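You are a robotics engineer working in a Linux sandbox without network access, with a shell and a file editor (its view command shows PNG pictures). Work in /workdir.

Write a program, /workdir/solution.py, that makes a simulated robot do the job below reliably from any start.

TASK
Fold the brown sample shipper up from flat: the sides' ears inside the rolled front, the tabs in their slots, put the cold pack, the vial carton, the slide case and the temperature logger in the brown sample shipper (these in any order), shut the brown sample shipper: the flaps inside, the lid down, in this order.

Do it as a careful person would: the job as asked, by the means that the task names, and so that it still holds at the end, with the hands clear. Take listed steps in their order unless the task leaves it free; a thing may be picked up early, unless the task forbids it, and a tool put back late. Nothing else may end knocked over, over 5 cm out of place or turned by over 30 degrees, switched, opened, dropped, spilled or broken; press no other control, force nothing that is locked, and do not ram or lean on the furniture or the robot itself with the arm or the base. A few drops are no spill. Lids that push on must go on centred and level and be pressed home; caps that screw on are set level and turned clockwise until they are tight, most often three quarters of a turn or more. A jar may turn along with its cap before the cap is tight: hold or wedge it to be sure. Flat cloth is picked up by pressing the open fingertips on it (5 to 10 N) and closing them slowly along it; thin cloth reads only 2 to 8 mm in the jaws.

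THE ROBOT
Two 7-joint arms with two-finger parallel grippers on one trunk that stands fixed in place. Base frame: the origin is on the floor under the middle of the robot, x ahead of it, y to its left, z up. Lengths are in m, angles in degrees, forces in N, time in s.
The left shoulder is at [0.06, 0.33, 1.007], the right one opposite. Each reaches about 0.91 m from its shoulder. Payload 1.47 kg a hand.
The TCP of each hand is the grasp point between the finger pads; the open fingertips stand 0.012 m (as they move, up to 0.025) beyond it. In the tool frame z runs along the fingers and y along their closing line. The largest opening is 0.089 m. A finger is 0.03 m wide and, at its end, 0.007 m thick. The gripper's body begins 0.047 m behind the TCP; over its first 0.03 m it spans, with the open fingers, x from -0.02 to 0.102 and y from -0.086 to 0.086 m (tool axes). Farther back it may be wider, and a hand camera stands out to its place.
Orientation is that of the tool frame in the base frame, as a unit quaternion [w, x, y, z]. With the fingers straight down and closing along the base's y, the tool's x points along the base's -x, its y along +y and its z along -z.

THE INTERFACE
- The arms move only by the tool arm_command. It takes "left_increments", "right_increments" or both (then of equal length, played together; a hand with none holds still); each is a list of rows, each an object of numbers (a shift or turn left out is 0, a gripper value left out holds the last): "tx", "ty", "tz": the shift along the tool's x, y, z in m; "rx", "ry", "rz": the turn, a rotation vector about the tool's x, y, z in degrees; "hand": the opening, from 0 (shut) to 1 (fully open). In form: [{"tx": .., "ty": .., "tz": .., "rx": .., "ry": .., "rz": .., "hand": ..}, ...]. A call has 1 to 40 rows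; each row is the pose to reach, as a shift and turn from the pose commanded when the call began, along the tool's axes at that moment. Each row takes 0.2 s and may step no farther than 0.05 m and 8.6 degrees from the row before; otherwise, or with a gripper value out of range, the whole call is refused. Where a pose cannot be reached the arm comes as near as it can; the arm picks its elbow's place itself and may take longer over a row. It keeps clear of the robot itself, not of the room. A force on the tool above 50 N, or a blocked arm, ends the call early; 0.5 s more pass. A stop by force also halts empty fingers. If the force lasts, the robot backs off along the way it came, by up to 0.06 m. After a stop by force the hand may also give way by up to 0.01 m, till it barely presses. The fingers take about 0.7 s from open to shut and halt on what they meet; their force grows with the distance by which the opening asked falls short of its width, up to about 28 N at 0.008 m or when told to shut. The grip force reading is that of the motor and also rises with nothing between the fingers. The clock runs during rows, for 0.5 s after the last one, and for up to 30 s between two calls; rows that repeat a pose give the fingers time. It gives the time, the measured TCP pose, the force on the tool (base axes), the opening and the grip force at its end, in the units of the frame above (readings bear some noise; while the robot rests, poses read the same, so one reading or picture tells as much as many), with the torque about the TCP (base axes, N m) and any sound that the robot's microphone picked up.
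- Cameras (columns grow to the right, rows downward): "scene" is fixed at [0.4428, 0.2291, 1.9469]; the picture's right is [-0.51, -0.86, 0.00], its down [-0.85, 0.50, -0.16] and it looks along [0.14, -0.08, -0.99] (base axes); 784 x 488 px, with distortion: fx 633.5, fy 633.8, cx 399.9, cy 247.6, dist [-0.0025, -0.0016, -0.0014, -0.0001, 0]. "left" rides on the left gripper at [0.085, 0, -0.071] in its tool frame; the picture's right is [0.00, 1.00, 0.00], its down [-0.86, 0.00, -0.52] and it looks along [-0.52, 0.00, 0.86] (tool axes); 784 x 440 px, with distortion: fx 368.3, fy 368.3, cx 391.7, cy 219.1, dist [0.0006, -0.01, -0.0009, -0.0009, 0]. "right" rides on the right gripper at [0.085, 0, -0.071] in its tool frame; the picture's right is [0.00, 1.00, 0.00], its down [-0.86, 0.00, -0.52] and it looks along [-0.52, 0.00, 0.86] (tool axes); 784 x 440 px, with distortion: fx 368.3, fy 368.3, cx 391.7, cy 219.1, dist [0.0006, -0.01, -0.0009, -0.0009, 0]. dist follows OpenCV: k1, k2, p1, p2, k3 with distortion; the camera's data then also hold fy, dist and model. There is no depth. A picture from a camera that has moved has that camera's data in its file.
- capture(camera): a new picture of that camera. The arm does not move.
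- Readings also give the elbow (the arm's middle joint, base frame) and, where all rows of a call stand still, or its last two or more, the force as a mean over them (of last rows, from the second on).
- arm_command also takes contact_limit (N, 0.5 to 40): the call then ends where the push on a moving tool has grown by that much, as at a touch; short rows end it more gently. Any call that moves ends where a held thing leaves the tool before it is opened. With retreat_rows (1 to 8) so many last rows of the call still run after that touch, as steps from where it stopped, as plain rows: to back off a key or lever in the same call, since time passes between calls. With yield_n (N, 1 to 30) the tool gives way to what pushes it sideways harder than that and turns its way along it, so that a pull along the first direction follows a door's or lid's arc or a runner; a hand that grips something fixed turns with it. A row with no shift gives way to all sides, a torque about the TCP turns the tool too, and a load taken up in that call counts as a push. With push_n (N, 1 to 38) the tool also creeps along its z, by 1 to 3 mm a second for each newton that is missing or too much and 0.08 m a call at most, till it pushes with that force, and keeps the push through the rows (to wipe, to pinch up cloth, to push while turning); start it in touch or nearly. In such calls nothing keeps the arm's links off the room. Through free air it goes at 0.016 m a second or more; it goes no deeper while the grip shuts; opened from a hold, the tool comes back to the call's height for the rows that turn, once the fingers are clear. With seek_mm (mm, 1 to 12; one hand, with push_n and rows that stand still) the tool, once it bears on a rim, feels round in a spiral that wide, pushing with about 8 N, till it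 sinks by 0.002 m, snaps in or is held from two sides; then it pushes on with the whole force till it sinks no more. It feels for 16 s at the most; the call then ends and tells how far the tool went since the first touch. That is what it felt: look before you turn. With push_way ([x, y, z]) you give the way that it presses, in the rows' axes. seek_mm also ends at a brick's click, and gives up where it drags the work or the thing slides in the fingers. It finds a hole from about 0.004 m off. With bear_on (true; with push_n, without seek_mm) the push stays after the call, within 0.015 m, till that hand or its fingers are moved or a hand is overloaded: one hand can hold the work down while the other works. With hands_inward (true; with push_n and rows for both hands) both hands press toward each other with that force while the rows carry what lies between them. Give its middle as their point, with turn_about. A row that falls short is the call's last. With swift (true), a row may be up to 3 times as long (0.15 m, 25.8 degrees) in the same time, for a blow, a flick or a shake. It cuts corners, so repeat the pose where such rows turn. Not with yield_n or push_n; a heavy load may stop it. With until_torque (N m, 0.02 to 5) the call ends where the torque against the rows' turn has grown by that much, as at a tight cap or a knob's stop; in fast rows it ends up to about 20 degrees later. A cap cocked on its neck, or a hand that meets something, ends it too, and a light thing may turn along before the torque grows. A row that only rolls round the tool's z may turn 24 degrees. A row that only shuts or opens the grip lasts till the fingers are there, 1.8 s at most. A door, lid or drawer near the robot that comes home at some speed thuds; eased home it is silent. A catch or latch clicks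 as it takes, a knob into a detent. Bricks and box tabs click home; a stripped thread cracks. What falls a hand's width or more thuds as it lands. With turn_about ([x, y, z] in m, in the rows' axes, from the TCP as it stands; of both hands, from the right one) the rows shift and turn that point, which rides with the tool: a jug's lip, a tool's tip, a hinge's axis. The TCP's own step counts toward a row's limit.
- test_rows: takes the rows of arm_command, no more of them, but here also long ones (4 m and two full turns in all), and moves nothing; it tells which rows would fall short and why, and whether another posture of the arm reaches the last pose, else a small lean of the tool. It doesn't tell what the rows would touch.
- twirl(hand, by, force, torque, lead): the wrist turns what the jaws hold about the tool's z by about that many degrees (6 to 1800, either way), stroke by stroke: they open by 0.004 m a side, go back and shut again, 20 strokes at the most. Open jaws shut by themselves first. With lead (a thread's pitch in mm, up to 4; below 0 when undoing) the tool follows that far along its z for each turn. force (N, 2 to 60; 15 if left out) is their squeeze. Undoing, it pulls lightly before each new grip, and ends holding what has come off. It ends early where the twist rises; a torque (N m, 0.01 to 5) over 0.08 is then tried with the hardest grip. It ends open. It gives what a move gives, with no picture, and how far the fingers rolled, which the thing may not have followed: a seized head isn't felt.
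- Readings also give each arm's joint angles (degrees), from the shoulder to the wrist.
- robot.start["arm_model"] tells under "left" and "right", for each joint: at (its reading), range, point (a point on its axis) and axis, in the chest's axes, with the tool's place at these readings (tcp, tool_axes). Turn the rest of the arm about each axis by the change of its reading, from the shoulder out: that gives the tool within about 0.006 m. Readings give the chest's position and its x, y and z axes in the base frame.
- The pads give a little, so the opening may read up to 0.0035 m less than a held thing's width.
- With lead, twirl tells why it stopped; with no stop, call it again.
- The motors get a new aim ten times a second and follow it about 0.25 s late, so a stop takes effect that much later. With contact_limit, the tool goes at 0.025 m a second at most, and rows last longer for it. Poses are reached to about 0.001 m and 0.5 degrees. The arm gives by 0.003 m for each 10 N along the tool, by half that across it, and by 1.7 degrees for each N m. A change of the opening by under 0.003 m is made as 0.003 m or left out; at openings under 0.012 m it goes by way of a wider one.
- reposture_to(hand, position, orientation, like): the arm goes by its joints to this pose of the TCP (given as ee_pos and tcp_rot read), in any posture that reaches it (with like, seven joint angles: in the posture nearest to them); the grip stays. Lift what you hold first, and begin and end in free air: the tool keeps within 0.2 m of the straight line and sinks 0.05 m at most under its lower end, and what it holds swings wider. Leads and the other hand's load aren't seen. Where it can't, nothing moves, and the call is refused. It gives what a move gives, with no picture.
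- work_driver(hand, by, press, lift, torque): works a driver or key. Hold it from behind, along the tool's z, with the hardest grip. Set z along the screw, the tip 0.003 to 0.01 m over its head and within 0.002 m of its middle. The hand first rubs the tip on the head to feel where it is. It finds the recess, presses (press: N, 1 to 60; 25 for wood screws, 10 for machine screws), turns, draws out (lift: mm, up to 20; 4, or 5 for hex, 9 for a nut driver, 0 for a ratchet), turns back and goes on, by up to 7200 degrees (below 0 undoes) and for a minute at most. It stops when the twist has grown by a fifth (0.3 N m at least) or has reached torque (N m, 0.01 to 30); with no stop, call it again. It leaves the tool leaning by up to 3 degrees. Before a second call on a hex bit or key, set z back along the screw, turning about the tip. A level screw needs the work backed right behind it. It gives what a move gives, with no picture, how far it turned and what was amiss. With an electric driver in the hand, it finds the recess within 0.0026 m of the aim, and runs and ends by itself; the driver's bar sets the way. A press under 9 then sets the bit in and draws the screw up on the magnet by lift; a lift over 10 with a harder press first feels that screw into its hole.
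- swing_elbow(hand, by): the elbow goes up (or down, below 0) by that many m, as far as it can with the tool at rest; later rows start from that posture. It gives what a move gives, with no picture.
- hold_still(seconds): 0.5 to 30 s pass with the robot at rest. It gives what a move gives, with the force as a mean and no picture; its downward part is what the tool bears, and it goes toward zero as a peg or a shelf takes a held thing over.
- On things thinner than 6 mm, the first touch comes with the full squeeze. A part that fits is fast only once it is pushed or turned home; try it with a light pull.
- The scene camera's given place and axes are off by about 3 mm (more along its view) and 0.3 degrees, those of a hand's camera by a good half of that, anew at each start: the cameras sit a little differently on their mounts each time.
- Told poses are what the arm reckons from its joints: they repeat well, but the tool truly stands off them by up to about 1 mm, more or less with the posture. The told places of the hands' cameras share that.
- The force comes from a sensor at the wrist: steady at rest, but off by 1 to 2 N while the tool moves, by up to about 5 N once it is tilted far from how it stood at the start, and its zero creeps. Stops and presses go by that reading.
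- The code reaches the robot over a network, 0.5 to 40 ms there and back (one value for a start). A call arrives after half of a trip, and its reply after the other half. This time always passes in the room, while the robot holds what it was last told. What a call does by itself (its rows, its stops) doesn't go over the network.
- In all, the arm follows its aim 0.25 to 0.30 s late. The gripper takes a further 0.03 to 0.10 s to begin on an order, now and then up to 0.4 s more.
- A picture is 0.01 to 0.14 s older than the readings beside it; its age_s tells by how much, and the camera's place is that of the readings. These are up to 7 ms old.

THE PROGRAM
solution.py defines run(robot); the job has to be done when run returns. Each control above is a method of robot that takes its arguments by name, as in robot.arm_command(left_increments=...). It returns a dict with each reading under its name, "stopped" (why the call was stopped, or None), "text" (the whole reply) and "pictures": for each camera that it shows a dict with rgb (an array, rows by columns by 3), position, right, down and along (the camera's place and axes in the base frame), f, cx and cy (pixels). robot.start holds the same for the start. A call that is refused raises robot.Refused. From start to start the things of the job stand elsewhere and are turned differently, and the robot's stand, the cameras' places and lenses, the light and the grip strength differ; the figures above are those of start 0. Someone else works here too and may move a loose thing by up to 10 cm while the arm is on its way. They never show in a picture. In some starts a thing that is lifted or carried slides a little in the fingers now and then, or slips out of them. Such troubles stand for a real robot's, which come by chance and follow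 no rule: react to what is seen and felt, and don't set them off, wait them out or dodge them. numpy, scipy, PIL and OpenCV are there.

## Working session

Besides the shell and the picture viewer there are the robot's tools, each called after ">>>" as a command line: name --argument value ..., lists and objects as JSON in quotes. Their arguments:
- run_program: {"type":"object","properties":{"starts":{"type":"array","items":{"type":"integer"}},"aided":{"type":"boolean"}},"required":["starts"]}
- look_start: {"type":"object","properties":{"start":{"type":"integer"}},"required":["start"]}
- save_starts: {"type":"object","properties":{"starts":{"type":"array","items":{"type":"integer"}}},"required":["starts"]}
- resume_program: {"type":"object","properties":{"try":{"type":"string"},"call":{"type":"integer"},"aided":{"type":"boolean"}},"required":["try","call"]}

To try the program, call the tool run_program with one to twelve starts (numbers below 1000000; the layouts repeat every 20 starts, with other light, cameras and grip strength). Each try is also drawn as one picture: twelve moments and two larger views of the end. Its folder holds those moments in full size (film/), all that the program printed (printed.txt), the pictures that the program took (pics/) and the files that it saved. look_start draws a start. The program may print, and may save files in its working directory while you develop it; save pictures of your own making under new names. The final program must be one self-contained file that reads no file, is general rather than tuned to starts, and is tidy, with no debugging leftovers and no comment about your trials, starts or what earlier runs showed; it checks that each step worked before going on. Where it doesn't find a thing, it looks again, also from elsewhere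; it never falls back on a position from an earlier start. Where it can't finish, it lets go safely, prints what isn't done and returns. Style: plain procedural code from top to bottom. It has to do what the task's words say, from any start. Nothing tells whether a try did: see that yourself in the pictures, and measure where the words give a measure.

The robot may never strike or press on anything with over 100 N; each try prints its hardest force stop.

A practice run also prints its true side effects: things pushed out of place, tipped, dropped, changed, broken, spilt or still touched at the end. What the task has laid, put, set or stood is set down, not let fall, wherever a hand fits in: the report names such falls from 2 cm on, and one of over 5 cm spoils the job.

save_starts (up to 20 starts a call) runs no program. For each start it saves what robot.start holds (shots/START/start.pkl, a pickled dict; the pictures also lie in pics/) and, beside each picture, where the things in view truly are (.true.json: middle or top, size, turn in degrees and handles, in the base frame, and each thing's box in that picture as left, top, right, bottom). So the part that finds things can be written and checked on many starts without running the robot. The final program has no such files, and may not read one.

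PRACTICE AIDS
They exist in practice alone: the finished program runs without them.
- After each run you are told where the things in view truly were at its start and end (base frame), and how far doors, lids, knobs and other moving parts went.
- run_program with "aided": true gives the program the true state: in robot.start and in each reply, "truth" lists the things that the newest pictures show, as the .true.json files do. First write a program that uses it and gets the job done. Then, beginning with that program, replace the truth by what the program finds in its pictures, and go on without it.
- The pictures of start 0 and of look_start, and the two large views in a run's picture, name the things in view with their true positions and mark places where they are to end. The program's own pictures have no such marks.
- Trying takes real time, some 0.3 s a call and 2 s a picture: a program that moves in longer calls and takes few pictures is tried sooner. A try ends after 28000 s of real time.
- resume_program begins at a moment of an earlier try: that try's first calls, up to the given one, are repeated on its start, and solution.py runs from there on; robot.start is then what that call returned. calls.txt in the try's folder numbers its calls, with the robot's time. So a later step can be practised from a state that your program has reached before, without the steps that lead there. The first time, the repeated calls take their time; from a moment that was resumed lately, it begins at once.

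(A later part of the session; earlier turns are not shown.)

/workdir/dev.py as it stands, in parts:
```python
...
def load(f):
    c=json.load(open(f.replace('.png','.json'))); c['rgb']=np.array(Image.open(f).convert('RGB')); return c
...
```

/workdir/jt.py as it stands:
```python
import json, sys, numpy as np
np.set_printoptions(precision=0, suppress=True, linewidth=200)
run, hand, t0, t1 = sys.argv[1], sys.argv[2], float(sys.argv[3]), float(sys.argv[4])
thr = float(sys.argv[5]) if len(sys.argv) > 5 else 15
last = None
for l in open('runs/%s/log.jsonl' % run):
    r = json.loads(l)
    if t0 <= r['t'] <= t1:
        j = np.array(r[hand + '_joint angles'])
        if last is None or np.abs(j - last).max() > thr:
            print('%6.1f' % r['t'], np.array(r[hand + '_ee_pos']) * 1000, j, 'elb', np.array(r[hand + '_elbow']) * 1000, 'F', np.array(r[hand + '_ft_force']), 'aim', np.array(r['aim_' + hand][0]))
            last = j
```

>>> run_program --starts '[68,77,69,71,79,75,76,78]' --aided true

```text
start 68: the program ran to its end; ended at 797 s after 526 calls; force stops 0; side effects: none; picture: runs/053_start68/film.png
truly, at the start (base frame, m): brown sample shipper middle [0.405, 0.064, 0.851], turned -29.0 degrees; cold pack middle [0.331, -0.214, 0.858], turned -138.0 degrees; brown sample shipper inside top [0.406, 0.065, 0.853], turned -29.0 degrees; vial carton middle [0.414, -0.199, 0.861], turned -83.0 degrees; slide case middle [0.469, -0.238, 0.858], turned 87.0 degrees; temperature logger middle [0.551, -0.178, 0.858], turned 162.0 degrees; brown sample shipper left side middle [0.318, 0.112, 0.851], turned to 0.0 degrees (shut 90.0, open 0.0); brown sample shipper back wall middle [0.46, 0.164, 0.851], turned to -0.0 degrees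 (shut 90.0, open 0.0); brown sample shipper left back ear middle [0.373, 0.211, 0.851], turned to 0.0 degrees (shut 90.0, open 0.0); brown sample shipper front wall middle [0.351, -0.036, 0.851], turned to -0.0 degrees (shut 90.0, open 0.0); brown sample shipper right side middle [0.492, 0.016, 0.851], turned to 0.0 degrees (shut 90.0, open 0.0); brown sample shipper left front ear middle [0.262, 0.009, 0.851], turned to -0.0 degrees (shut 90.0, open 0.0); brown sample shipper wall top middle [0.338, -0.059, 0.851], turned to 0.0 degrees (shut 90.0, open 0.0); brown sample shipper right back ear middle [0.547, 0.116, 0.851], turned to 0.0 degrees (shut 90.0, open 0.0); brown sample shipper inner wall middle [0.326, -0.081, 0.851], turned to 0.0 degrees (shut 90.0, open 0.0); brown sample shipper right front ear middle [0.436, -0.086, 0.851], turned to -0.0 degrees (shut 90.0, open 0.0)
truly, at the end (base frame, m): brown sample shipper middle [0.394, -0.105, 0.851], turned -4.0 degrees; brown sample shipper inside top [0.395, -0.103, 0.853], turned -4.0 degrees; brown sample shipper wall top middle [0.388, -0.193, 0.896], turned to 91.1 degrees (shut 90.0, open 0.0); brown sample shipper left front ear middle [0.34, -0.19, 0.874], turned to 89.6 degrees (shut 90.0, open 0.0); brown sample shipper front wall middle [0.388, -0.197, 0.874], turned to 89.4 degrees (shut 90.0, open 0.0); brown sample shipper inner wall middle [0.388, -0.19, 0.874], turned to 87.9 degrees (shut 90.0, open 0.0); brown sample shipper lid flap middle [0.389, -0.183, 0.874], turned to 100.7 degrees (shut 90.0, open 0.0); brown sample shipper lid middle [0.395, -0.101, 0.894], turned to 91.1 degrees (shut 90.0, open 0.0); brown sample shipper left lid wing middle [0.322, -0.098, 0.877], turned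 to 87.5 degrees (shut 90.0, open 0.0); brown sample shipper left side middle [0.318, -0.1, 0.874], turned to 89.3 degrees (shut 90.0, open 0.0); pipette plunger middle [0.64, -0.5, 1.096], slid to -0.0 (shut 0.0, open 0.014); brown sample shipper right lid wing middle [0.467, -0.108, 0.877], turned to 87.5 degrees (shut 90.0, open 0.0); brown sample shipper right side middle [0.471, -0.111, 0.874], turned to 89.3 degrees (shut 90.0, open 0.0); fresh pipette tip middle [0.623, 0.43, 0.912], turned -90.0 degrees; hand pipette middle [0.64, -0.5, 0.985], turned -90.0 degrees; thumb nut middle [0.351, -0.603, 0.876], turned -90.0 degrees
truly, parts that move: brown sample shipper left side turns from 90 (shut) to 0 (open) degrees: 0 at the start, 0 to 140 on the way, 89.3 at the end; brown sample shipper back wall turns from 90 (shut) to 0 (open) degrees: -0 at the start, -1.9 to 90.6 on the way, 90.6 at the end; brown sample shipper left back ear turns from 90 (shut) to 0 (open) degrees: 0 at the start, -11.5 to 162.7 on the way, 91.8 at the end; brown sample shipper front wall turns from 90 (shut) to 0 (open) degrees: -0 at the start, -0.1 to 90.8 on the way, 89.4 at the end; brown sample shipper right side turns from 90 (shut) to 0 (open) degrees: 0 at the start, 0 to 135.2 on the way, 89.3 at the end; brown sample shipper left front ear turns from 90 (shut) to 0 (open) degrees: -0 at the start, -11.5 to 164 on the way, 89.6 at the end; brown sample shipper wall top turns from 90 (shut) to 0 (open) degrees: 0 at the start, 0 to 94.7 on the way, 91.1 at the end; brown sample shipper right back ear turns from 90 (shut) to 0 (open) degrees: 0 at the start, -1.7 to 159.4 on the way, 90.1 at the end
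Trouble: stopped in row 11 (right hand): the held thing left the tool; the commanded pose is now the measured one.
The shipper is folded, loaded and shut.

start 77: the program ran to its end; ended at 767 s after 498 calls; force stops 0; side effects: none; picture: runs/053_start77/film.png
truly, at the start (base frame, m): brown sample shipper middle [0.489, 0.071, 0.851], turned -25.0 degrees; cold pack middle [0.471, -0.214, 0.858], turned -90.0 degrees; brown sample shipper inside top [0.49, 0.073, 0.853], turned -25.0 degrees; vial carton middle [0.51, -0.134, 0.861], turned -91.0 degrees; slide case middle [0.559, -0.167, 0.858], turned -89.0 degrees; temperature logger middle [0.662, -0.128, 0.858], turned 178.0 degrees; brown sample shipper left side middle [0.399, 0.112, 0.851], turned to 0.0 degrees (shut 90.0, open 0.0); brown sample shipper left back ear middle [0.446, 0.216, 0.851], turned to 0.0 degrees (shut 90.0, open 0.0); brown sample shipper left front ear middle [0.351, 0.006, 0.851], turned to -0.0 degrees (shut 90.0, open 0.0); brown sample shipper inner wall middle [0.42, -0.079, 0.851], turned to 0.0 degrees (shut 90.0, open 0.0); brown sample shipper back wall middle [0.537, 0.175, 0.851], turned to 0.0 degrees (shut 90.0, open 0.0); brown sample shipper front wall middle [0.442, -0.033, 0.851], turned to -0.0 degrees (shut 90.0, open 0.0); brown sample shipper wall top middle [0.431, -0.056, 0.851], turned to -0.0 degrees (shut 90.0, open 0.0); brown sample shipper left lid wing middle [0.502, 0.314, 0.851], turned to 0.0 degrees (shut 90.0, open 0.0); brown sample shipper right side middle [0.579, 0.03, 0.851], turned to 0.0 degrees (shut 90.0, open 0.0); brown sample shipper right front ear middle [0.531, -0.076, 0.852], turned to 0.0 degrees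 (shut 90.0, open 0.0)
truly, at the end (base frame, m): brown sample shipper middle [0.487, -0.107, 0.851], turned -1.0 degrees; brown sample shipper inside top [0.487, -0.106, 0.853], turned -1.0 degrees; brown sample shipper left front ear middle [0.438, -0.195, 0.874], turned to 89.6 degrees (shut 90.0, open 0.0); brown sample shipper wall top middle [0.486, -0.196, 0.896], turned to 91.7 degrees (shut 90.0, open 0.0); brown sample shipper front wall middle [0.486, -0.199, 0.874], turned to 89.4 degrees (shut 90.0, open 0.0); thumb nut middle [0.451, -0.503, 0.876], turned -90.0 degrees; brown sample shipper inner wall middle [0.486, -0.192, 0.874], turned to 87.4 degrees (shut 90.0, open 0.0); brown sample shipper lid flap middle [0.486, -0.185, 0.874], turned to 100.7 degrees (shut 90.0, open 0.0); brown sample shipper left side middle [0.411, -0.106, 0.874], turned to 89.3 degrees (shut 90.0, open 0.0); brown sample shipper left lid wing middle [0.415, -0.104, 0.877], turned to 87.5 degrees (shut 90.0, open 0.0); purple vial middle [0.451, -0.545, 0.876], turned -90.0 degrees; brown sample shipper lid middle [0.487, -0.103, 0.894], turned to 91.0 degrees (shut 90.0, open 0.0); thumb nut middle [0.535, -0.503, 0.876], turned -90.0 degrees; red vial middle [0.493, -0.545, 0.876], turned -90.0 degrees; yellow vial middle [0.535, -0.545, 0.876], turned -90.0 degrees; thermometer middle [0.619, -0.503, 0.904], turned -90.0 degrees
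truly, parts that move: brown sample shipper left side turns from 90 (shut) to 0 (open) degrees: 0 at the start, 0 to 140.7 on the way, 89.3 at the end; brown sample shipper left back ear turns from 90 (shut) to 0 (open) degrees: 0 at the start, -13 to 161.5 on the way, 91.9 at the end; brown sample shipper left front ear turns from 90 (shut) to 0 (open) degrees: -0 at the start, -13.1 to 163.4 on the way, 89.6 at the end; brown sample shipper inner wall turns from 90 (shut) to 0 (open) degrees: 0 at the start, 0 to 136.5 on the way, 87.4 at the end; brown sample shipper back wall turns from 90 (shut) to 0 (open) degrees: 0 at the start, -1.9 to 6 on the way, 6 at the end; brown sample shipper front wall turns from 90 (shut) to 0 (open) degrees: -0 at the start, -0.2 to 90.8 on the way, 89.4 at the end; brown sample shipper wall top turns from 90 (shut) to 0 (open) degrees: -0 at the start, -0 to 93.8 on the way, 91.7 at the end; brown sample shipper left lid wing turns from 90 (shut) to 0 (open) degrees: 0 at the start, 0 to 101.4 on the way, 87.5 at the end
The shipper is folded, loaded and shut.

start 69: the program ran to its end; ended at 775 s after 513 calls; force stops 0; side effects: none; picture: runs/053_start69/film.png
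truly, at the start (base frame, m): brown sample shipper middle [0.517, 0.077, 0.851], turned -4.0 degrees; cold pack middle [0.42, -0.233, 0.858], turned -79.0 degrees; brown sample shipper inside top [0.517, 0.079, 0.853], turned -4.0 degrees; vial carton middle [0.508, -0.18, 0.861], turned -87.0 degrees; slide case middle [0.57, -0.205, 0.858], turned -102.0 degrees; temperature logger middle [0.661, -0.187, 0.858], turned -73.0 degrees; brown sample shipper left side middle [0.418, 0.084, 0.851], turned to 0.0 degrees (shut 90.0, open 0.0); brown sample shipper left back ear middle [0.426, 0.197, 0.851], turned to 0.0 degrees (shut 90.0, open 0.0); brown sample shipper left front ear middle [0.41, -0.033, 0.851], turned to -0.0 degrees (shut 90.0, open 0.0); brown sample shipper back wall middle [0.524, 0.191, 0.851], turned to -0.0 degrees (shut 90.0, open 0.0); brown sample shipper front wall middle [0.509, -0.037, 0.851], turned to -0.0 degrees (shut 90.0, open 0.0); brown sample shipper left lid wing middle [0.443, 0.309, 0.851], turned to 0.0 degrees (shut 90.0, open 0.0); brown sample shipper wall top middle [0.507, -0.063, 0.851], turned to 0.0 degrees (shut 90.0, open 0.0); brown sample shipper inner wall middle [0.505, -0.088, 0.851], turned to 0.0 degrees (shut 90.0, open 0.0); brown sample shipper lid middle [0.532, 0.3, 0.851], turned to 0.0 degrees (shut 90.0, open 0.0); brown sample shipper right side middle [0.616, 0.07, 0.851], turned to 0.0 degrees (shut 90.0, open 0.0)
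truly, at the end (base frame, m): brown sample shipper middle [0.511, -0.108, 0.851], turned -2.0 degrees; brown sample shipper inside top [0.511, -0.107, 0.853], turned -2.0 degrees; brown sample shipper left front ear middle [0.459, -0.195, 0.874], turned to 89.6 degrees (shut 90.0, open 0.0); brown sample shipper wall top middle [0.508, -0.197, 0.897], turned to 89.8 degrees (shut 90.0, open 0.0); brown sample shipper front wall middle [0.507, -0.2, 0.874], turned to 89.3 degrees (shut 90.0, open 0.0); brown sample shipper inner wall middle [0.508, -0.193, 0.874], turned to 89.3 degrees (shut 90.0, open 0.0); brown sample shipper lid flap middle [0.508, -0.186, 0.875], turned to 100.8 degrees (shut 90.0, open 0.0); brown sample shipper left side middle [0.435, -0.105, 0.874], turned to 89.2 degrees (shut 90.0, open 0.0); brown sample shipper left lid wing middle [0.439, -0.103, 0.877], turned to 87.5 degrees (shut 90.0, open 0.0); thumb nut middle [0.451, -0.553, 0.876], turned -90.0 degrees; brown sample shipper lid middle [0.512, -0.104, 0.894], turned to 90.8 degrees (shut 90.0, open 0.0); purple vial middle [0.451, -0.595, 0.876], turned -90.0 degrees; thumb nut middle [0.535, -0.553, 0.876], turned -90.0 degrees; red vial middle [0.493, -0.595, 0.876], turned -90.0 degrees; thermometer middle [0.619, -0.553, 0.904], turned -90.0 degrees; brown sample shipper right lid wing middle [0.584, -0.109, 0.877], turned to 87.5 degrees (shut 90.0, open 0.0)
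truly, parts that move: brown sample shipper left side turns from 90 (shut) to 0 (open) degrees: 0 at the start, 0 to 139.4 on the way, 89.2 at the end; brown sample shipper left back ear turns from 90 (shut) to 0 (open) degrees: 0 at the start, -10.4 to 161 on the way, 91.2 at the end; brown sample shipper left front ear turns from 90 (shut) to 0 (open) degrees: -0 at the start, -10.4 to 164.2 on the way, 89.6 at the end; brown sample shipper back wall turns from 90 (shut) to 0 (open) degrees: -0 at the start, -0.5 to 0.3 on the way, 0 at the end; brown sample shipper front wall turns from 90 (shut) to 0 (open) degrees: -0 at the start, -0.1 to 90.8 on the way, 89.3 at the end; brown sample shipper left lid wing turns from 90 (shut) to 0 (open) degrees: 0 at the start, 0 to 102.3 on the way, 87.5 at the end; brown sample shipper wall top turns from 90 (shut) to 0 (open) degrees: 0 at the start, 0 to 91.9 on the way, 89.8 at the end; brown sample shipper inner wall turns from 90 (shut) to 0 (open) degrees: 0 at the start, 0 to 137.6 on the way, 89.3 at the end
The shipper is folded, loaded and shut.

start 71: the program ran to its end; ended at 805 s after 526 calls; force stops 1, the hardest at 50 N; side effects: none; picture: runs/053_start71/film.png
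truly, at the start (base frame, m): brown sample shipper middle [0.364, 0.125, 0.851], turned -4.0 degrees; cold pack middle [0.337, -0.121, 0.858], turned -80.0 degrees; brown sample shipper inside top [0.364, 0.127, 0.853], turned -4.0 degrees; vial carton middle [0.415, -0.096, 0.861], turned -148.0 degrees; slide case middle [0.482, -0.094, 0.858], turned -81.0 degrees; temperature logger middle [0.562, -0.109, 0.858], turned -105.0 degrees; brown sample shipper back wall middle [0.371, 0.239, 0.851], turned to -0.0 degrees (shut 90.0, open 0.0); brown sample shipper left side middle [0.265, 0.131, 0.851], turned to -0.0 degrees (shut 90.0, open 0.0); brown sample shipper right side middle [0.463, 0.119, 0.851], turned to 0.0 degrees (shut 90.0, open 0.0); brown sample shipper left back ear middle [0.272, 0.245, 0.851], turned to 0.0 degrees (shut 90.0, open 0.0); brown sample shipper right back ear middle [0.469, 0.233, 0.851], turned to 0.0 degrees (shut 90.0, open 0.0); brown sample shipper front wall middle [0.357, 0.011, 0.851], turned to -0.0 degrees (shut 90.0, open 0.0); brown sample shipper inner wall middle [0.354, -0.04, 0.851], turned to 0.0 degrees (shut 90.0, open 0.0); brown sample shipper wall top middle [0.355, -0.015, 0.851], turned to 0.0 degrees (shut 90.0, open 0.0); brown sample shipper left front ear middle [0.258, 0.015, 0.851], turned to -0.0 degrees (shut 90.0, open 0.0); brown sample shipper right front ear middle [0.455, 0.003, 0.851], turned to -0.0 degrees (shut 90.0, open 0.0)
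truly, at the end (base frame, m): brown sample shipper middle [0.359, -0.101, 0.851], turned 0.0 degrees; brown sample shipper inside top [0.359, -0.1, 0.853], turned 0.0 degrees; brown sample shipper wall top middle [0.359, -0.19, 0.897], turned to 90.2 degrees (shut 90.0, open 0.0); thumb nut middle [0.351, -0.453, 0.876], turned -90.0 degrees; brown sample shipper front wall middle [0.359, -0.193, 0.874], turned to 89.3 degrees (shut 90.0, open 0.0); brown sample shipper left front ear middle [0.311, -0.189, 0.874], turned to 89.6 degrees (shut 90.0, open 0.0); brown sample shipper inner wall middle [0.359, -0.186, 0.874], turned to 88.9 degrees (shut 90.0, open 0.0); brown sample shipper lid flap middle [0.359, -0.179, 0.875], turned to 100.7 degrees (shut 90.0, open 0.0); thumb nut middle [0.435, -0.453, 0.876], turned -90.0 degrees; thermometer middle [0.519, -0.453, 0.904], turned -90.0 degrees; purple vial middle [0.351, -0.495, 0.876], turned -90.0 degrees; red vial middle [0.393, -0.495, 0.876], turned -90.0 degrees; pipette plunger middle [0.64, -0.35, 1.096], slid to -0.0 (shut 0.0, open 0.014); yellow vial middle [0.435, -0.495, 0.876], turned -90.0 degrees; hand pipette middle [0.64, -0.35, 0.985], turned -90.0 degrees; brown sample shipper lid middle [0.359, -0.097, 0.894], turned to 90.8 degrees (shut 90.0, open 0.0)
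truly, parts that move: brown sample shipper back wall turns from 90 (shut) to 0 (open) degrees: -0 at the start, -1.9 to 90.6 on the way, 90.6 at the end; brown sample shipper left side turns from 90 (shut) to 0 (open) degrees: -0 at the start, -0.1 to 141.9 on the way, 89.3 at the end; brown sample shipper right side turns from 90 (shut) to 0 (open) degrees: 0 at the start, 0 to 135.5 on the way, 89.2 at the end; brown sample shipper left back ear turns from 90 (shut) to 0 (open) degrees: 0 at the start, -16.2 to 169.6 on the way, 95.9 at the end; brown sample shipper right back ear turns from 90 (shut) to 0 (open) degrees: 0 at the start, -2.3 to 157.9 on the way, 90.7 at the end; brown sample shipper front wall turns from 90 (shut) to 0 (open) degrees: -0 at the start, -0.1 to 90.8 on the way, 89.3 at the end; brown sample shipper inner wall turns from 90 (shut) to 0 (open) degrees: 0 at the start, 0 to 136 on the way, 88.9 at the end; brown sample shipper wall top turns from 90 (shut) to 0 (open) degrees: 0 at the start, 0 to 92.3 on the way, 90.2 at the end
Trouble: stopped in row 4 (right hand): the force on the tool passed its limit at 50 N (the readings are from after the stop); the commanded pose is now the measured one.
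The shipper is folded, loaded and shut.

start 79: the program ran to its end; ended at 814 s after 538 calls; force stops 0; side effects: none; picture: runs/053_start79/film.png
truly, at the start (base frame, m): brown sample shipper middle [0.465, 0.198, 0.851], turned 0.0 degrees; cold pack middle [0.414, -0.04, 0.858], turned -74.0 degrees; brown sample shipper inside top [0.465, 0.2, 0.853], turned 0.0 degrees; vial carton middle [0.506, -0.083, 0.861], turned -88.0 degrees; slide case middle [0.571, -0.143, 0.858], turned -96.0 degrees; temperature logger middle [0.645, -0.132, 0.858], turned -81.0 degrees; thumb nut middle [0.451, -0.453, 0.876], turned -90.0 degrees; brown sample shipper left side middle [0.366, 0.198, 0.851], turned to -0.0 degrees (shut 90.0, open 0.0); brown sample shipper left front ear middle [0.366, 0.081, 0.851], turned to -0.0 degrees (shut 90.0, open 0.0); thumb nut middle [0.535, -0.453, 0.876], turned -90.0 degrees; brown sample shipper inner wall middle [0.465, 0.033, 0.851], turned to 0.0 degrees (shut 90.0, open 0.0); purple vial middle [0.451, -0.495, 0.876], turned -90.0 degrees; brown sample shipper front wall middle [0.465, 0.084, 0.851], turned to -0.0 degrees (shut 90.0, open 0.0); thermometer middle [0.619, -0.453, 0.904], turned -90.0 degrees; brown sample shipper wall top middle [0.465, 0.058, 0.851], turned to 0.0 degrees (shut 90.0, open 0.0); red vial middle [0.493, -0.495, 0.876], turned -90.0 degrees
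truly, at the end (base frame, m): brown sample shipper middle [0.455, -0.105, 0.851], turned -1.0 degrees; brown sample shipper inside top [0.455, -0.104, 0.853], turned -1.0 degrees; brown sample shipper wall top middle [0.453, -0.194, 0.896], turned to 92.0 degrees (shut 90.0, open 0.0); brown sample shipper left front ear middle [0.405, -0.192, 0.874], turned to 89.6 degrees (shut 90.0, open 0.0); thumb nut middle [0.451, -0.453, 0.876], turned -90.0 degrees; brown sample shipper front wall middle [0.453, -0.197, 0.874], turned to 89.4 degrees (shut 90.0, open 0.0); brown sample shipper inner wall middle [0.453, -0.19, 0.874], turned to 87.1 degrees (shut 90.0, open 0.0); brown sample shipper lid flap middle [0.453, -0.183, 0.873], turned to 100.6 degrees (shut 90.0, open 0.0); purple vial middle [0.451, -0.495, 0.876], turned -90.0 degrees; brown sample shipper left side middle [0.379, -0.103, 0.874], turned to 89.4 degrees (shut 90.0, open 0.0); red vial middle [0.493, -0.495, 0.876], turned -90.0 degrees; brown sample shipper left lid wing middle [0.383, -0.101, 0.876], turned to 87.5 degrees (shut 90.0, open 0.0); thumb nut middle [0.535, -0.453, 0.876], turned -90.0 degrees; brown sample shipper lid middle [0.455, -0.101, 0.894], turned to 91.3 degrees (shut 90.0, open 0.0); yellow vial middle [0.535, -0.495, 0.876], turned -90.0 degrees; blue vial middle [0.493, -0.537, 0.876], turned -90.0 degrees
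truly, parts that move: brown sample shipper left side turns from 90 (shut) to 0 (open) degrees: -0 at the start, -0.1 to 138.8 on the way, 89.4 at the end; brown sample shipper left front ear turns from 90 (shut) to 0 (open) degrees: -0 at the start, -9 to 162.7 on the way, 89.6 at the end; brown sample shipper inner wall turns from 90 (shut) to 0 (open) degrees: 0 at the start, 0 to 140.4 on the way, 87.1 at the end; brown sample shipper front wall turns from 90 (shut) to 0 (open) degrees: -0 at the start, -0.2 to 90.8 on the way, 89.4 at the end; brown sample shipper wall top turns from 90 (shut) to 0 (open) degrees: 0 at the start, 0 to 94.1 on the way, 92 at the end; brown sample shipper left back ear turns from 90 (shut) to 0 (open) degrees: 0 at the start, -9 to 161.3 on the way, 91.3 at the end; brown sample shipper left lid wing turns from 90 (shut) to 0 (open) degrees: 0 at the start, -0.1 to 104.6 on the way, 87.5 at the end; brown sample shipper back wall turns from 90 (shut) to 0 (open) degrees: -0 at the start, -1.9 to 90.6 on the way, 90.6 at the end
Trouble: stopped in row 5 (left hand): the held thing left the tool; the commanded pose is now the measured one.
The shipper is folded, loaded and shut.

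start 75: the program ran to its end; ended at 814 s after 521 calls; force stops 0; side effects: none; picture: runs/053_start75/film.png
truly, at the start (base frame, m): brown sample shipper middle [0.475, 0.188, 0.851], turned -14.0 degrees; cold pack middle [0.364, -0.063, 0.858], turned -102.0 degrees; brown sample shipper inside top [0.475, 0.189, 0.853], turned -14.0 degrees; vial carton middle [0.443, -0.079, 0.861], turned -119.0 degrees; slide case middle [0.522, -0.084, 0.858], turned -82.0 degrees; temperature logger middle [0.593, -0.077, 0.858], turned -76.0 degrees; brown sample shipper left side middle [0.379, 0.211, 0.851], turned to 0.0 degrees (shut 90.0, open 0.0); brown sample shipper left front ear middle [0.351, 0.098, 0.851], turned to -0.0 degrees (shut 90.0, open 0.0); brown sample shipper front wall middle [0.447, 0.077, 0.851], turned to -0.0 degrees (shut 90.0, open 0.0); brown sample shipper wall top middle [0.441, 0.051, 0.851], turned to 0.0 degrees (shut 90.0, open 0.0); brown sample shipper left back ear middle [0.406, 0.322, 0.851], turned to 0.0 degrees (shut 90.0, open 0.0); brown sample shipper inner wall middle [0.435, 0.027, 0.851], turned to 0.0 degrees (shut 90.0, open 0.0); brown sample shipper back wall middle [0.502, 0.298, 0.851], turned to -0.0 degrees (shut 90.0, open 0.0); thumb nut middle [0.401, -0.403, 0.876], turned -90.0 degrees; brown sample shipper right side middle [0.571, 0.164, 0.851], turned to 0.0 degrees (shut 90.0, open 0.0); brown sample shipper right front ear middle [0.543, 0.05, 0.851], turned to -0.0 degrees (shut 90.0, open 0.0)
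truly, at the end (base frame, m): brown sample shipper middle [0.465, -0.107, 0.851], turned 0.0 degrees; brown sample shipper inside top [0.465, -0.106, 0.853], turned 0.0 degrees; thumb nut middle [0.401, -0.403, 0.876], turned -90.0 degrees; purple vial middle [0.401, -0.445, 0.876], turned -90.0 degrees; brown sample shipper wall top middle [0.464, -0.196, 0.896], turned to 91.8 degrees (shut 90.0, open 0.0); brown sample shipper left front ear middle [0.416, -0.195, 0.874], turned to 89.6 degrees (shut 90.0, open 0.0); red vial middle [0.443, -0.445, 0.876], turned -90.0 degrees; thumb nut middle [0.485, -0.403, 0.876], turned -90.0 degrees; brown sample shipper front wall middle [0.464, -0.199, 0.874], turned to 89.4 degrees (shut 90.0, open 0.0); brown sample shipper inner wall middle [0.464, -0.192, 0.874], turned to 87.3 degrees (shut 90.0, open 0.0); yellow vial middle [0.485, -0.445, 0.876], turned -90.0 degrees; thermometer middle [0.569, -0.403, 0.904], turned -90.0 degrees; blue vial middle [0.443, -0.487, 0.876], turned -90.0 degrees; brown sample shipper lid flap middle [0.464, -0.185, 0.874], turned to 100.7 degrees (shut 90.0, open 0.0); vial holder middle [0.485, -0.445, 0.888], turned -90.0 degrees; green vial middle [0.527, -0.445, 0.876], turned -90.0 degrees
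truly, parts that move: brown sample shipper left side turns from 90 (shut) to 0 (open) degrees: 0 at the start, 0 to 138.7 on the way, 89.3 at the end; brown sample shipper left front ear turns from 90 (shut) to 0 (open) degrees: -0 at the start, -8.8 to 162.6 on the way, 89.6 at the end; brown sample shipper front wall turns from 90 (shut) to 0 (open) degrees: -0 at the start, -0.2 to 90.8 on the way, 89.4 at the end; brown sample shipper wall top turns from 90 (shut) to 0 (open) degrees: 0 at the start, -0.1 to 94 on the way, 91.8 at the end; brown sample shipper left back ear turns from 90 (shut) to 0 (open) degrees: 0 at the start, -8.8 to 164 on the way, 91.3 at the end; brown sample shipper inner wall turns from 90 (shut) to 0 (open) degrees: 0 at the start, 0 to 139.8 on the way, 87.3 at the end; brown sample shipper back wall turns from 90 (shut) to 0 (open) degrees: -0 at the start, -1.9 to 6.3 on the way, 6.3 at the end; brown sample shipper right side turns from 90 (shut) to 0 (open) degrees: 0 at the start, 0 to 135.4 on the way, 89.3 at the end
Trouble: the slide case is not in the fingers.
The shipper is folded, loaded and shut.

start 76: the program ran to its end; ended at 875 s after 567 calls; force stops 0; side effects: none; picture: runs/053_start76/film.png
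truly, at the start (base frame, m): brown sample shipper middle [0.471, 0.171, 0.851], turned -19.0 degrees; cold pack middle [0.423, -0.175, 0.858], turned -69.0 degrees; brown sample shipper inside top [0.471, 0.172, 0.853], turned -19.0 degrees; vial carton middle [0.379, -0.051, 0.861], turned -177.0 degrees; slide case middle [0.525, -0.076, 0.858], turned -90.0 degrees; temperature logger middle [0.632, -0.096, 0.858], turned 160.0 degrees; brown sample shipper left front ear middle [0.34, 0.092, 0.851], turned to -0.0 degrees (shut 90.0, open 0.0); brown sample shipper left side middle [0.377, 0.202, 0.851], turned to 0.0 degrees (shut 90.0, open 0.0); brown sample shipper front wall middle [0.434, 0.062, 0.851], turned to -0.0 degrees (shut 90.0, open 0.0); brown sample shipper wall top middle [0.426, 0.038, 0.851], turned to 0.0 degrees (shut 90.0, open 0.0); brown sample shipper inner wall middle [0.418, 0.014, 0.851], turned to 0.0 degrees (shut 90.0, open 0.0); brown sample shipper right front ear middle [0.527, 0.028, 0.851], turned to -0.0 degrees (shut 90.0, open 0.0); brown sample shipper left back ear middle [0.413, 0.31, 0.851], turned to 0.0 degrees (shut 90.0, open 0.0); brown sample shipper right side middle [0.565, 0.139, 0.851], turned to 0.0 degrees (shut 90.0, open 0.0); brown sample shipper back wall middle [0.507, 0.279, 0.851], turned to -0.0 degrees (shut 90.0, open 0.0); used pipette tip middle [0.617, 0.093, 0.853], turned -160.0 degrees
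truly, at the end (base frame, m): brown sample shipper middle [0.465, -0.106, 0.851], turned 0.0 degrees; brown sample shipper inside top [0.465, -0.104, 0.853], turned 0.0 degrees; thumb nut middle [0.401, -0.453, 0.876], turned -90.0 degrees; brown sample shipper wall top middle [0.464, -0.194, 0.896], turned to 91.6 degrees (shut 90.0, open 0.0); brown sample shipper left front ear middle [0.416, -0.194, 0.874], turned to 89.6 degrees (shut 90.0, open 0.0); purple vial middle [0.401, -0.495, 0.876], turned -90.0 degrees; brown sample shipper front wall middle [0.464, -0.197, 0.874], turned to 89.4 degrees (shut 90.0, open 0.0); thumb nut middle [0.485, -0.453, 0.876], turned -90.0 degrees; brown sample shipper inner wall middle [0.464, -0.19, 0.874], turned to 87.5 degrees (shut 90.0, open 0.0); red vial middle [0.443, -0.495, 0.876], turned -90.0 degrees; brown sample shipper lid flap middle [0.464, -0.184, 0.874], turned to 100.4 degrees (shut 90.0, open 0.0); thermometer middle [0.569, -0.453, 0.904], turned -90.0 degrees; yellow vial middle [0.485, -0.495, 0.876], turned -90.0 degrees; brown sample shipper left side middle [0.388, -0.105, 0.874], turned to 89.3 degrees (shut 90.0, open 0.0); brown sample shipper left lid wing middle [0.392, -0.103, 0.877], turned to 87.5 degrees (shut 90.0, open 0.0); blue vial middle [0.443, -0.537, 0.876], turned -90.0 degrees
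truly, parts that move: brown sample shipper left front ear turns from 90 (shut) to 0 (open) degrees: -0 at the start, -12.4 to 161.4 on the way, 89.6 at the end; brown sample shipper left side turns from 90 (shut) to 0 (open) degrees: 0 at the start, 0 to 140.3 on the way, 89.3 at the end; brown sample shipper front wall turns from 90 (shut) to 0 (open) degrees: -0 at the start, -0.1 to 90.7 on the way, 89.4 at the end; brown sample shipper wall top turns from 90 (shut) to 0 (open) degrees: 0 at the start, -0.1 to 93.8 on the way, 91.6 at the end; brown sample shipper inner wall turns from 90 (shut) to 0 (open) degrees: 0 at the start, 0 to 140.3 on the way, 87.5 at the end; brown sample shipper right front ear turns from 90 (shut) to 0 (open) degrees: -0 at the start, -0.4 to 161.3 on the way, 89.6 at the end; brown sample shipper left back ear turns from 90 (shut) to 0 (open) degrees: 0 at the start, -12.3 to 161.9 on the way, 90.9 at the end; brown sample shipper right side turns from 90 (shut) to 0 (open) degrees: 0 at the start, 0 to 134.4 on the way, 89.3 at the end
Trouble: the cold pack is not under the hand.
Trouble: stopped in row 7 (right hand): the held thing left the tool; the commanded pose is now the measured one.
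Trouble: stopped in row 8 (left hand): the held thing left the tool; the commanded pose is now the measured one.
The shipper is folded, loaded and shut.

start 78: the program ran to its end; ended at 793 s after 510 calls; force stops 0; side effects: none; picture: runs/053_start78/film.png
truly, at the start (base frame, m): brown sample shipper middle [0.373, 0.161, 0.851], turned 11.0 degrees; cold pack middle [0.322, -0.082, 0.858], turned -117.0 degrees; brown sample shipper inside top [0.372, 0.162, 0.853], turned 11.0 degrees; vial carton middle [0.406, -0.13, 0.861], turned -76.0 degrees; slide case middle [0.479, -0.101, 0.858], turned -93.0 degrees; temperature logger middle [0.559, -0.108, 0.858], turned 85.0 degrees; brown sample shipper front wall middle [0.395, 0.049, 0.851], turned to -0.0 degrees (shut 90.0, open 0.0); brown sample shipper left side middle [0.275, 0.142, 0.851], turned to 0.0 degrees (shut 90.0, open 0.0); brown sample shipper wall top middle [0.4, 0.023, 0.851], turned to 0.0 degrees (shut 90.0, open 0.0); brown sample shipper right side middle [0.47, 0.18, 0.851], turned to 0.0 degrees (shut 90.0, open 0.0); brown sample shipper left front ear middle [0.298, 0.027, 0.851], turned to -0.0 degrees (shut 90.0, open 0.0); brown sample shipper inner wall middle [0.404, -0.002, 0.851], turned to 0.0 degrees (shut 90.0, open 0.0); brown sample shipper right front ear middle [0.492, 0.065, 0.851], turned to -0.0 degrees (shut 90.0, open 0.0); brown sample shipper back wall middle [0.351, 0.273, 0.851], turned to -0.0 degrees (shut 90.0, open 0.0); brown sample shipper left back ear middle [0.254, 0.253, 0.851], turned to 0.0 degrees (shut 90.0, open 0.0); brown sample shipper right back ear middle [0.448, 0.291, 0.851], turned to 0.0 degrees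 (shut 90.0, open 0.0)
truly, at the end (base frame, m): brown sample shipper middle [0.364, -0.104, 0.851], turned -1.0 degrees; brown sample shipper inside top [0.364, -0.102, 0.853], turned -1.0 degrees; brown sample shipper wall top middle [0.363, -0.192, 0.896], turned to 92.2 degrees (shut 90.0, open 0.0); thumb nut middle [0.351, -0.453, 0.876], turned -90.0 degrees; brown sample shipper front wall middle [0.362, -0.196, 0.874], turned to 89.4 degrees (shut 90.0, open 0.0); brown sample shipper left front ear middle [0.314, -0.191, 0.874], turned to 89.6 degrees (shut 90.0, open 0.0); brown sample shipper inner wall middle [0.363, -0.188, 0.874], turned to 86.9 degrees (shut 90.0, open 0.0); brown sample shipper lid flap middle [0.363, -0.182, 0.876], turned to 99.7 degrees (shut 90.0, open 0.0); thumb nut middle [0.435, -0.453, 0.876], turned -90.0 degrees; thermometer middle [0.519, -0.453, 0.904], turned -90.0 degrees; purple vial middle [0.351, -0.495, 0.876], turned -90.0 degrees; red vial middle [0.393, -0.495, 0.876], turned -90.0 degrees; yellow vial middle [0.435, -0.495, 0.876], turned -90.0 degrees; hand pipette middle [0.64, -0.35, 0.985], turned -90.0 degrees; brown sample shipper lid middle [0.364, -0.099, 0.895], turned to 90.5 degrees (shut 90.0, open 0.0); vial holder middle [0.435, -0.495, 0.888], turned -90.0 degrees
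truly, parts that move: brown sample shipper front wall turns from 90 (shut) to 0 (open) degrees: -0 at the start, -0.1 to 90.8 on the way, 89.4 at the end; brown sample shipper left side turns from 90 (shut) to 0 (open) degrees: 0 at the start, 0 to 138 on the way, 89.4 at the end; brown sample shipper wall top turns from 90 (shut) to 0 (open) degrees: 0 at the start, 0 to 94.3 on the way, 92.2 at the end; brown sample shipper right side turns from 90 (shut) to 0 (open) degrees: 0 at the start, 0 to 136.9 on the way, 89.4 at the end; brown sample shipper left front ear turns from 90 (shut) to 0 (open) degrees: -0 at the start, -7.4 to 161 on the way, 89.6 at the end; brown sample shipper inner wall turns from 90 (shut) to 0 (open) degrees: 0 at the start, 0 to 140.4 on the way, 86.9 at the end; brown sample shipper right front ear turns from 90 (shut) to 0 (open) degrees: -0 at the start, -5.1 to 162.2 on the way, 89.6 at the end; brown sample shipper back wall turns from 90 (shut) to 0 (open) degrees: -0 at the start, -1.9 to 90.6 on the way, 90.6 at the end
The shipper is folded, loaded and shut.
```

```bash
cd /workdir; for s in 68 79 76; do echo "#### $s"; awk '/===== 5/,/===== 9/' runs/053_start$s/log.txt | grep -v "^search\|unwound\| look \|EXTRA" | grep -B4 -A7 "STOP\|TROUBLE" | cut -c1-210; done; echo; grep -B6 -A2 "TROUBLE" runs/053_start71/log.txt | cut -c1-250; python3 post.py 053
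```

```text
#### 68
===== 8 put in item 4 461.1 call 293
slide case right 0 [ 32. -23.   3.] 30 99
   item slide case [ 208.9 -237.5] err (array([ 3. , -1.8, -0. ]), 0.858, 0) 0.8 label call 296
472.2 grip 30.0 L(-0 0 0) R(0 -0 -0) 
   STOP stopped in row 11 (right hand): the held thing left the tool; the commanded pose is now th
TROUBLE stopped in row 11 (right hand): the held thing left the tool; the commanded pose is now the measured one [('left_ee_pos', [0.2997, 0.4703, 1.1301]), ('left_joint angles', [24.6, -47.5, -30.3, 121.0, -22
475.2 end L(-0 -0 0) R(0 -0 -0) LS=90 RS=90 LFe=90? RFe=90? LBe=92 RBe=90 FW=89 WT=92 IW=87 BW=0 LID=0? LW=0? RW=0? FL=0? | (4 52) 4.6 
look failed [407.6  69.9 -29.6] 0 [10700, 13032, 444]
slide case right 0 [ 32. -23.   3.] 30 99
   item slide case [  19.5 -167.4] err (array([ 1.5, -2.4,  0. ]), 0.858, 0) 0.77 label call 313
499.1 grip 30.0 L(-0 0 -0) R(0 0 0) 
501.1 over 30.0 L(-0 0 0) R(0 -0 0) 
503.9 down 30.0 [ 31.7 -23.    8.1] L(-0 -0 -0) R(0 -0 1) 
#### 79
===== 5 put in item 1 363.7 call 241
cold pack left 0 [-27.  38.   3.] 45 33
   item cold pack [ -54.9 -243.8] err (array([ 1.1, -0.4, -0.4]), 0.858, 0) 0.64 label call 244
380.9 grip 44.8 L(-0 0 1) R(-0 0 -0) 
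   STOP stopped in row 5 (left hand): the held thing left the tool; the commanded pose is now the 
TROUBLE stopped in row 5 (left hand): the held thing left the tool; the commanded pose is now the measured one [('left_ee_pos', [0.4407, 0.0483, 0.9288]), ('left_joint angles', [21.7, 3.0, 14.9, 120.0, -0.5, 56
382.4 end L(-0 -0 0) R(-0 0 -0) LS=90 RS=90 LFe=90? RFe=90? LBe=92 RBe=92 FW=89 WT=93 IW=86 BW=0 LID=0? LW=0? RW=0? FL=0?
cold pack left 0 [-27.  38.   3.] 45 32
   item cold pack [ -45.9 -221.1] err (array([ 0.8, -0.2,  0.2]), 0.858, 0) 0.66 label call 260
409.7 grip 45.1 L(-0 1 0) R(-0 0 0) 
412.3 over 45.1 L(0 0 -0) R(-0 0 -0) 
415.2 down 45.1 [-26.7  37.7   7.7] L(0 0 1) R(-0 0 -0) 
   item cold pack [-25.9  37. ] err (array([ 0.4, -0. ,  0. ]), 0.861, 0) 0.7 label call 268
#### 76
439.2 down 30.0 [ 32.2 -22.2   8.9] L(0 -0 -0) R(0 -0 0) 
   item slide case [ 32.8 -22.6] err (array([0.2, 1. , 1. ]), 0.861, 0) 0.9 label call 273
===== 7 put in item 3 448.5 call 280
cold pack left 0 [-27.  38.   3.] 45 93
TROUBLE the cold pack is not under the hand [('left_ee_pos', [0.4228, -0.1769, 0.9386]), ('left_joint angles', [49.2, 32.0, 7.3, 78.0, -4.1, 70.3, -13.8]), ('right_ee_pos', [0.2985, -0.4704, 1.1291]), ('right_j
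459.1 end L(0 -0 0) R(0 -0 -0) LS=90? RS=90? LFe=90? RFe=90? LBe=91? RBe=90? FW=89 WT=92 IW=87 BW=0? LID=0? LW=0? RW=0? FL=0?
cold pack right 0 [-27.  38.   3.] 45 99
   item cold pack [  88.3 -416.4] err (array([0.6, 1.1, 0.3]), 0.858, 0) 0.68 label call 294
479.6 grip 44.8 L(-0 -0 -1) R(-0 -0 0) 
   STOP stopped in row 7 (right hand): the held thing left the tool; the commanded pose is now the
TROUBLE stopped in row 7 (right hand): the held thing left the tool; the commanded pose is now the measured one [('left_ee_pos', [0.3, 0.47, 1.1296]), ('left_joint angles', [23.7, -46.7, -29.8, 120.9, -21.7, 10
481.5 end L(-0 -0 0) R(-0 -0 -0) LS=90 RS=90 LFe=90? RFe=90? LBe=91? RBe=90? FW=89 WT=92 IW=87 BW=0? LID=0? LW=0 RW=0? FL=0?
cold pack left 0 [-27.  38.   3.] 45 94
   item cold pack [  58.7 -351.1] err (array([ 0.4, -0.6, -0.1]), 0.858, 0) 0.61 label call 309
504.5 grip 45.199999999999996 L(0 0 1) R(0 -0 -0) 
507.7 over 45.199999999999996 L(0 -0 -1) R(0 -0 -0) 
510.6 down 45.199999999999996 [-27.4  38.6   8.8] L(-0 0 0) R(0 -0 -0) 
   item cold pack [-27.4  38.3] err (array([-0.3, -1.2,  1. ]), 0.861, 0) 0.69 label call 317
===== 8 put in item 4 518.6 call 324
vial carton left 0 [32. 50.  3.] 36 99
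   item vial carton [ -15.8 -242. ] err (array([-1.6, -1.5, -0.2]), 0.861, 0) 0.85 label call 327
529.4 grip 36.4 L(0 -0 -0) R(0 -0 -0) 
   STOP stopped in row 8 (left hand): the held thing left the tool; the commanded pose is now the 
TROUBLE stopped in row 8 (left hand): the held thing left the tool; the commanded pose is now the measured one [('left_ee_pos', [0.4252, -0.0065, 0.9227]), ('left_joint angles', [40.6, 7.7, 2.1, 115.2, -0.2, 57
531.6 end L(-0 -0 -0) R(0 -0 -0) LS=90 RS=90 LFe=90? RFe=90? LBe=91? RBe=90? FW=89 WT=92 IW=87 BW=0? LID=0? LW=0? RW=0? FL=0?
vial carton left 0 [32. 50.  3.] 36 99
   item vial carton [   4.3 -206.1] err (array([-1.4, -1.8,  1. ]), 0.861, 0) 0.85 label call 342
550.6 grip 36.0 L(0 -0 -0) R(0 -0 -0) 
554.0 over 36.0 L(0 -0 -1) R(0 -0 -0) 
557.0 down 36.0 [32.  49.9  7.9] L(0 0 0) R(0 0 -0) 
   item vial carton [32. 50.] err (array([-1. , -1.1,  1. ]), 0.864, 0) 1.0 label call 350

101.2 lift 2.0 L(-15 -1 -1) R(11 3 21) LS=3
102.2 lift 7.3 L(-17 -1 -1) R(11 3 22) LS=9
103.2 lift 12.2 L(-18 -1 -2) R(11 3 22) LS=16
104.2 lift 19.8 L(-16 1 1) R(11 3 22) LS=26
109.0 free L(-0 0 0) R(-0 -1 25) LS=9
   STOP stopped in row 4 (right hand): the force on the tool passed its limit at 50 N (the reading
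TROUBLE stopped in row 4 (right hand): the force on the tool passed its limit at 50 N (the readings are from after the stop); the commanded pose is now the measured one [('left_ee_pos', [0.2287, 0.0996, 0.8745]), ('left_joint angles', [56.8, -29.4, -
110.5 end L(-1 0 -0) R(0 -0 1) LS=8 RS=78 LFe=0 RFe=-1 LBe=0 RBe=-1 FW=0 WT=0 IW=0 BW=0 LID=0? LW=0? RW=0? FL=0? | (5 2) -1.5 
   look [367.8 123.5  -5.5] err [-0.2 -1.5  0.5] n 132 [153, 139, 31] stray [544, 0, 0] call 93
053_start68 [486. 452.] 14:116@719
053_start69 [586. 502.] 
053_start71 [486. 602.] 
053_start75 [536. 652.] 
053_start76 [536. 552.] 
053_start77 [536. 452.] 4:144@339 14:103@691
053_start78 [486. 552.] 
053_start79 [536. 602.] 
```

```bash
cd /workdir && python3 jt.py 053_start68 right 468 482 0 | cut -c1-150; ls runs/053_start68/pics | grep png | awk -F_ '$1>=290 && $1<=314' | tr '\n' ' '; python3 - <<'E'
import json,glob
f=sorted(glob.glob('/workdir/runs/053_start68/pics/*.true.json'))
print(len(f))
t=json.load(open(glob.glob('/workdir/shots/0/pics/*scene.true.json')[0])); t=t['things'] if isinstance(t,dict) else t
print([x for x in t if x['name']=='cold pack'])
E
```

```text
 468.2 [ 471. -236.  942.] [ 20.  -8.  -7. 129.  -1.  58. -74.] elb [  75. -331. 1304.] F [ 0. -0.  0.] aim [ 472. -236.  940.]
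 469.1 [ 471. -240.  905.] [ 19.  -5.  -7. 133.  -1.  52. -74.] elb [  88. -327. 1303.] F [ 0. -0. -0.] aim [ 472. -240.  904.]
 470.6 [ 471. -240.  881.] [ 19.  -3.  -7. 135.  -1.  47. -74.] elb [  99. -323. 1302.] F [ 0. -0. -0.] aim [ 472. -240.  880.]
 475.2 [420.  21. 938.] [ 30.   9.  15. 111.  -3.  62. -14.] elb [ 137. -269. 1288.] F [ 0. -0. -0.] aim [424.  34. 933.]
 476.7 [419.  20. 922.] [ 30.  10.  15. 112.  -3.  60. -13.] elb [ 140. -267. 1287.] F [-0. -1.  0.] aim [420.  21. 870.]
 479.2 [420.  21. 993.] [ 30.   7.  15. 104.  -2.  71. -14.] elb [ 127. -275. 1292.] F [ 0. -0. -1.] aim [420.  22. 992.]
 479.9 [ 421.   22. 1001.] [ 30.   7.  15. 103.  -2.  72. -14.] elb [ 127. -275. 1292.] F [0. 0. 0.] aim [ 420.   22. 1000.]
290_scene.png 291_left.png 292_right.png 295_right.png 304_right.png 310_scene.png 311_left.png 312_right.png 0
[{'name': 'cold pack', 'centre': [0.534, -0.124, 0.858], 'size': [0.075, 0.045, 0.017], 'yaw': -85.0, 'tilt': 0, 'foot_top_z': [0.85, 0.867], 'box': [524, 181, 572, 224]}]
```

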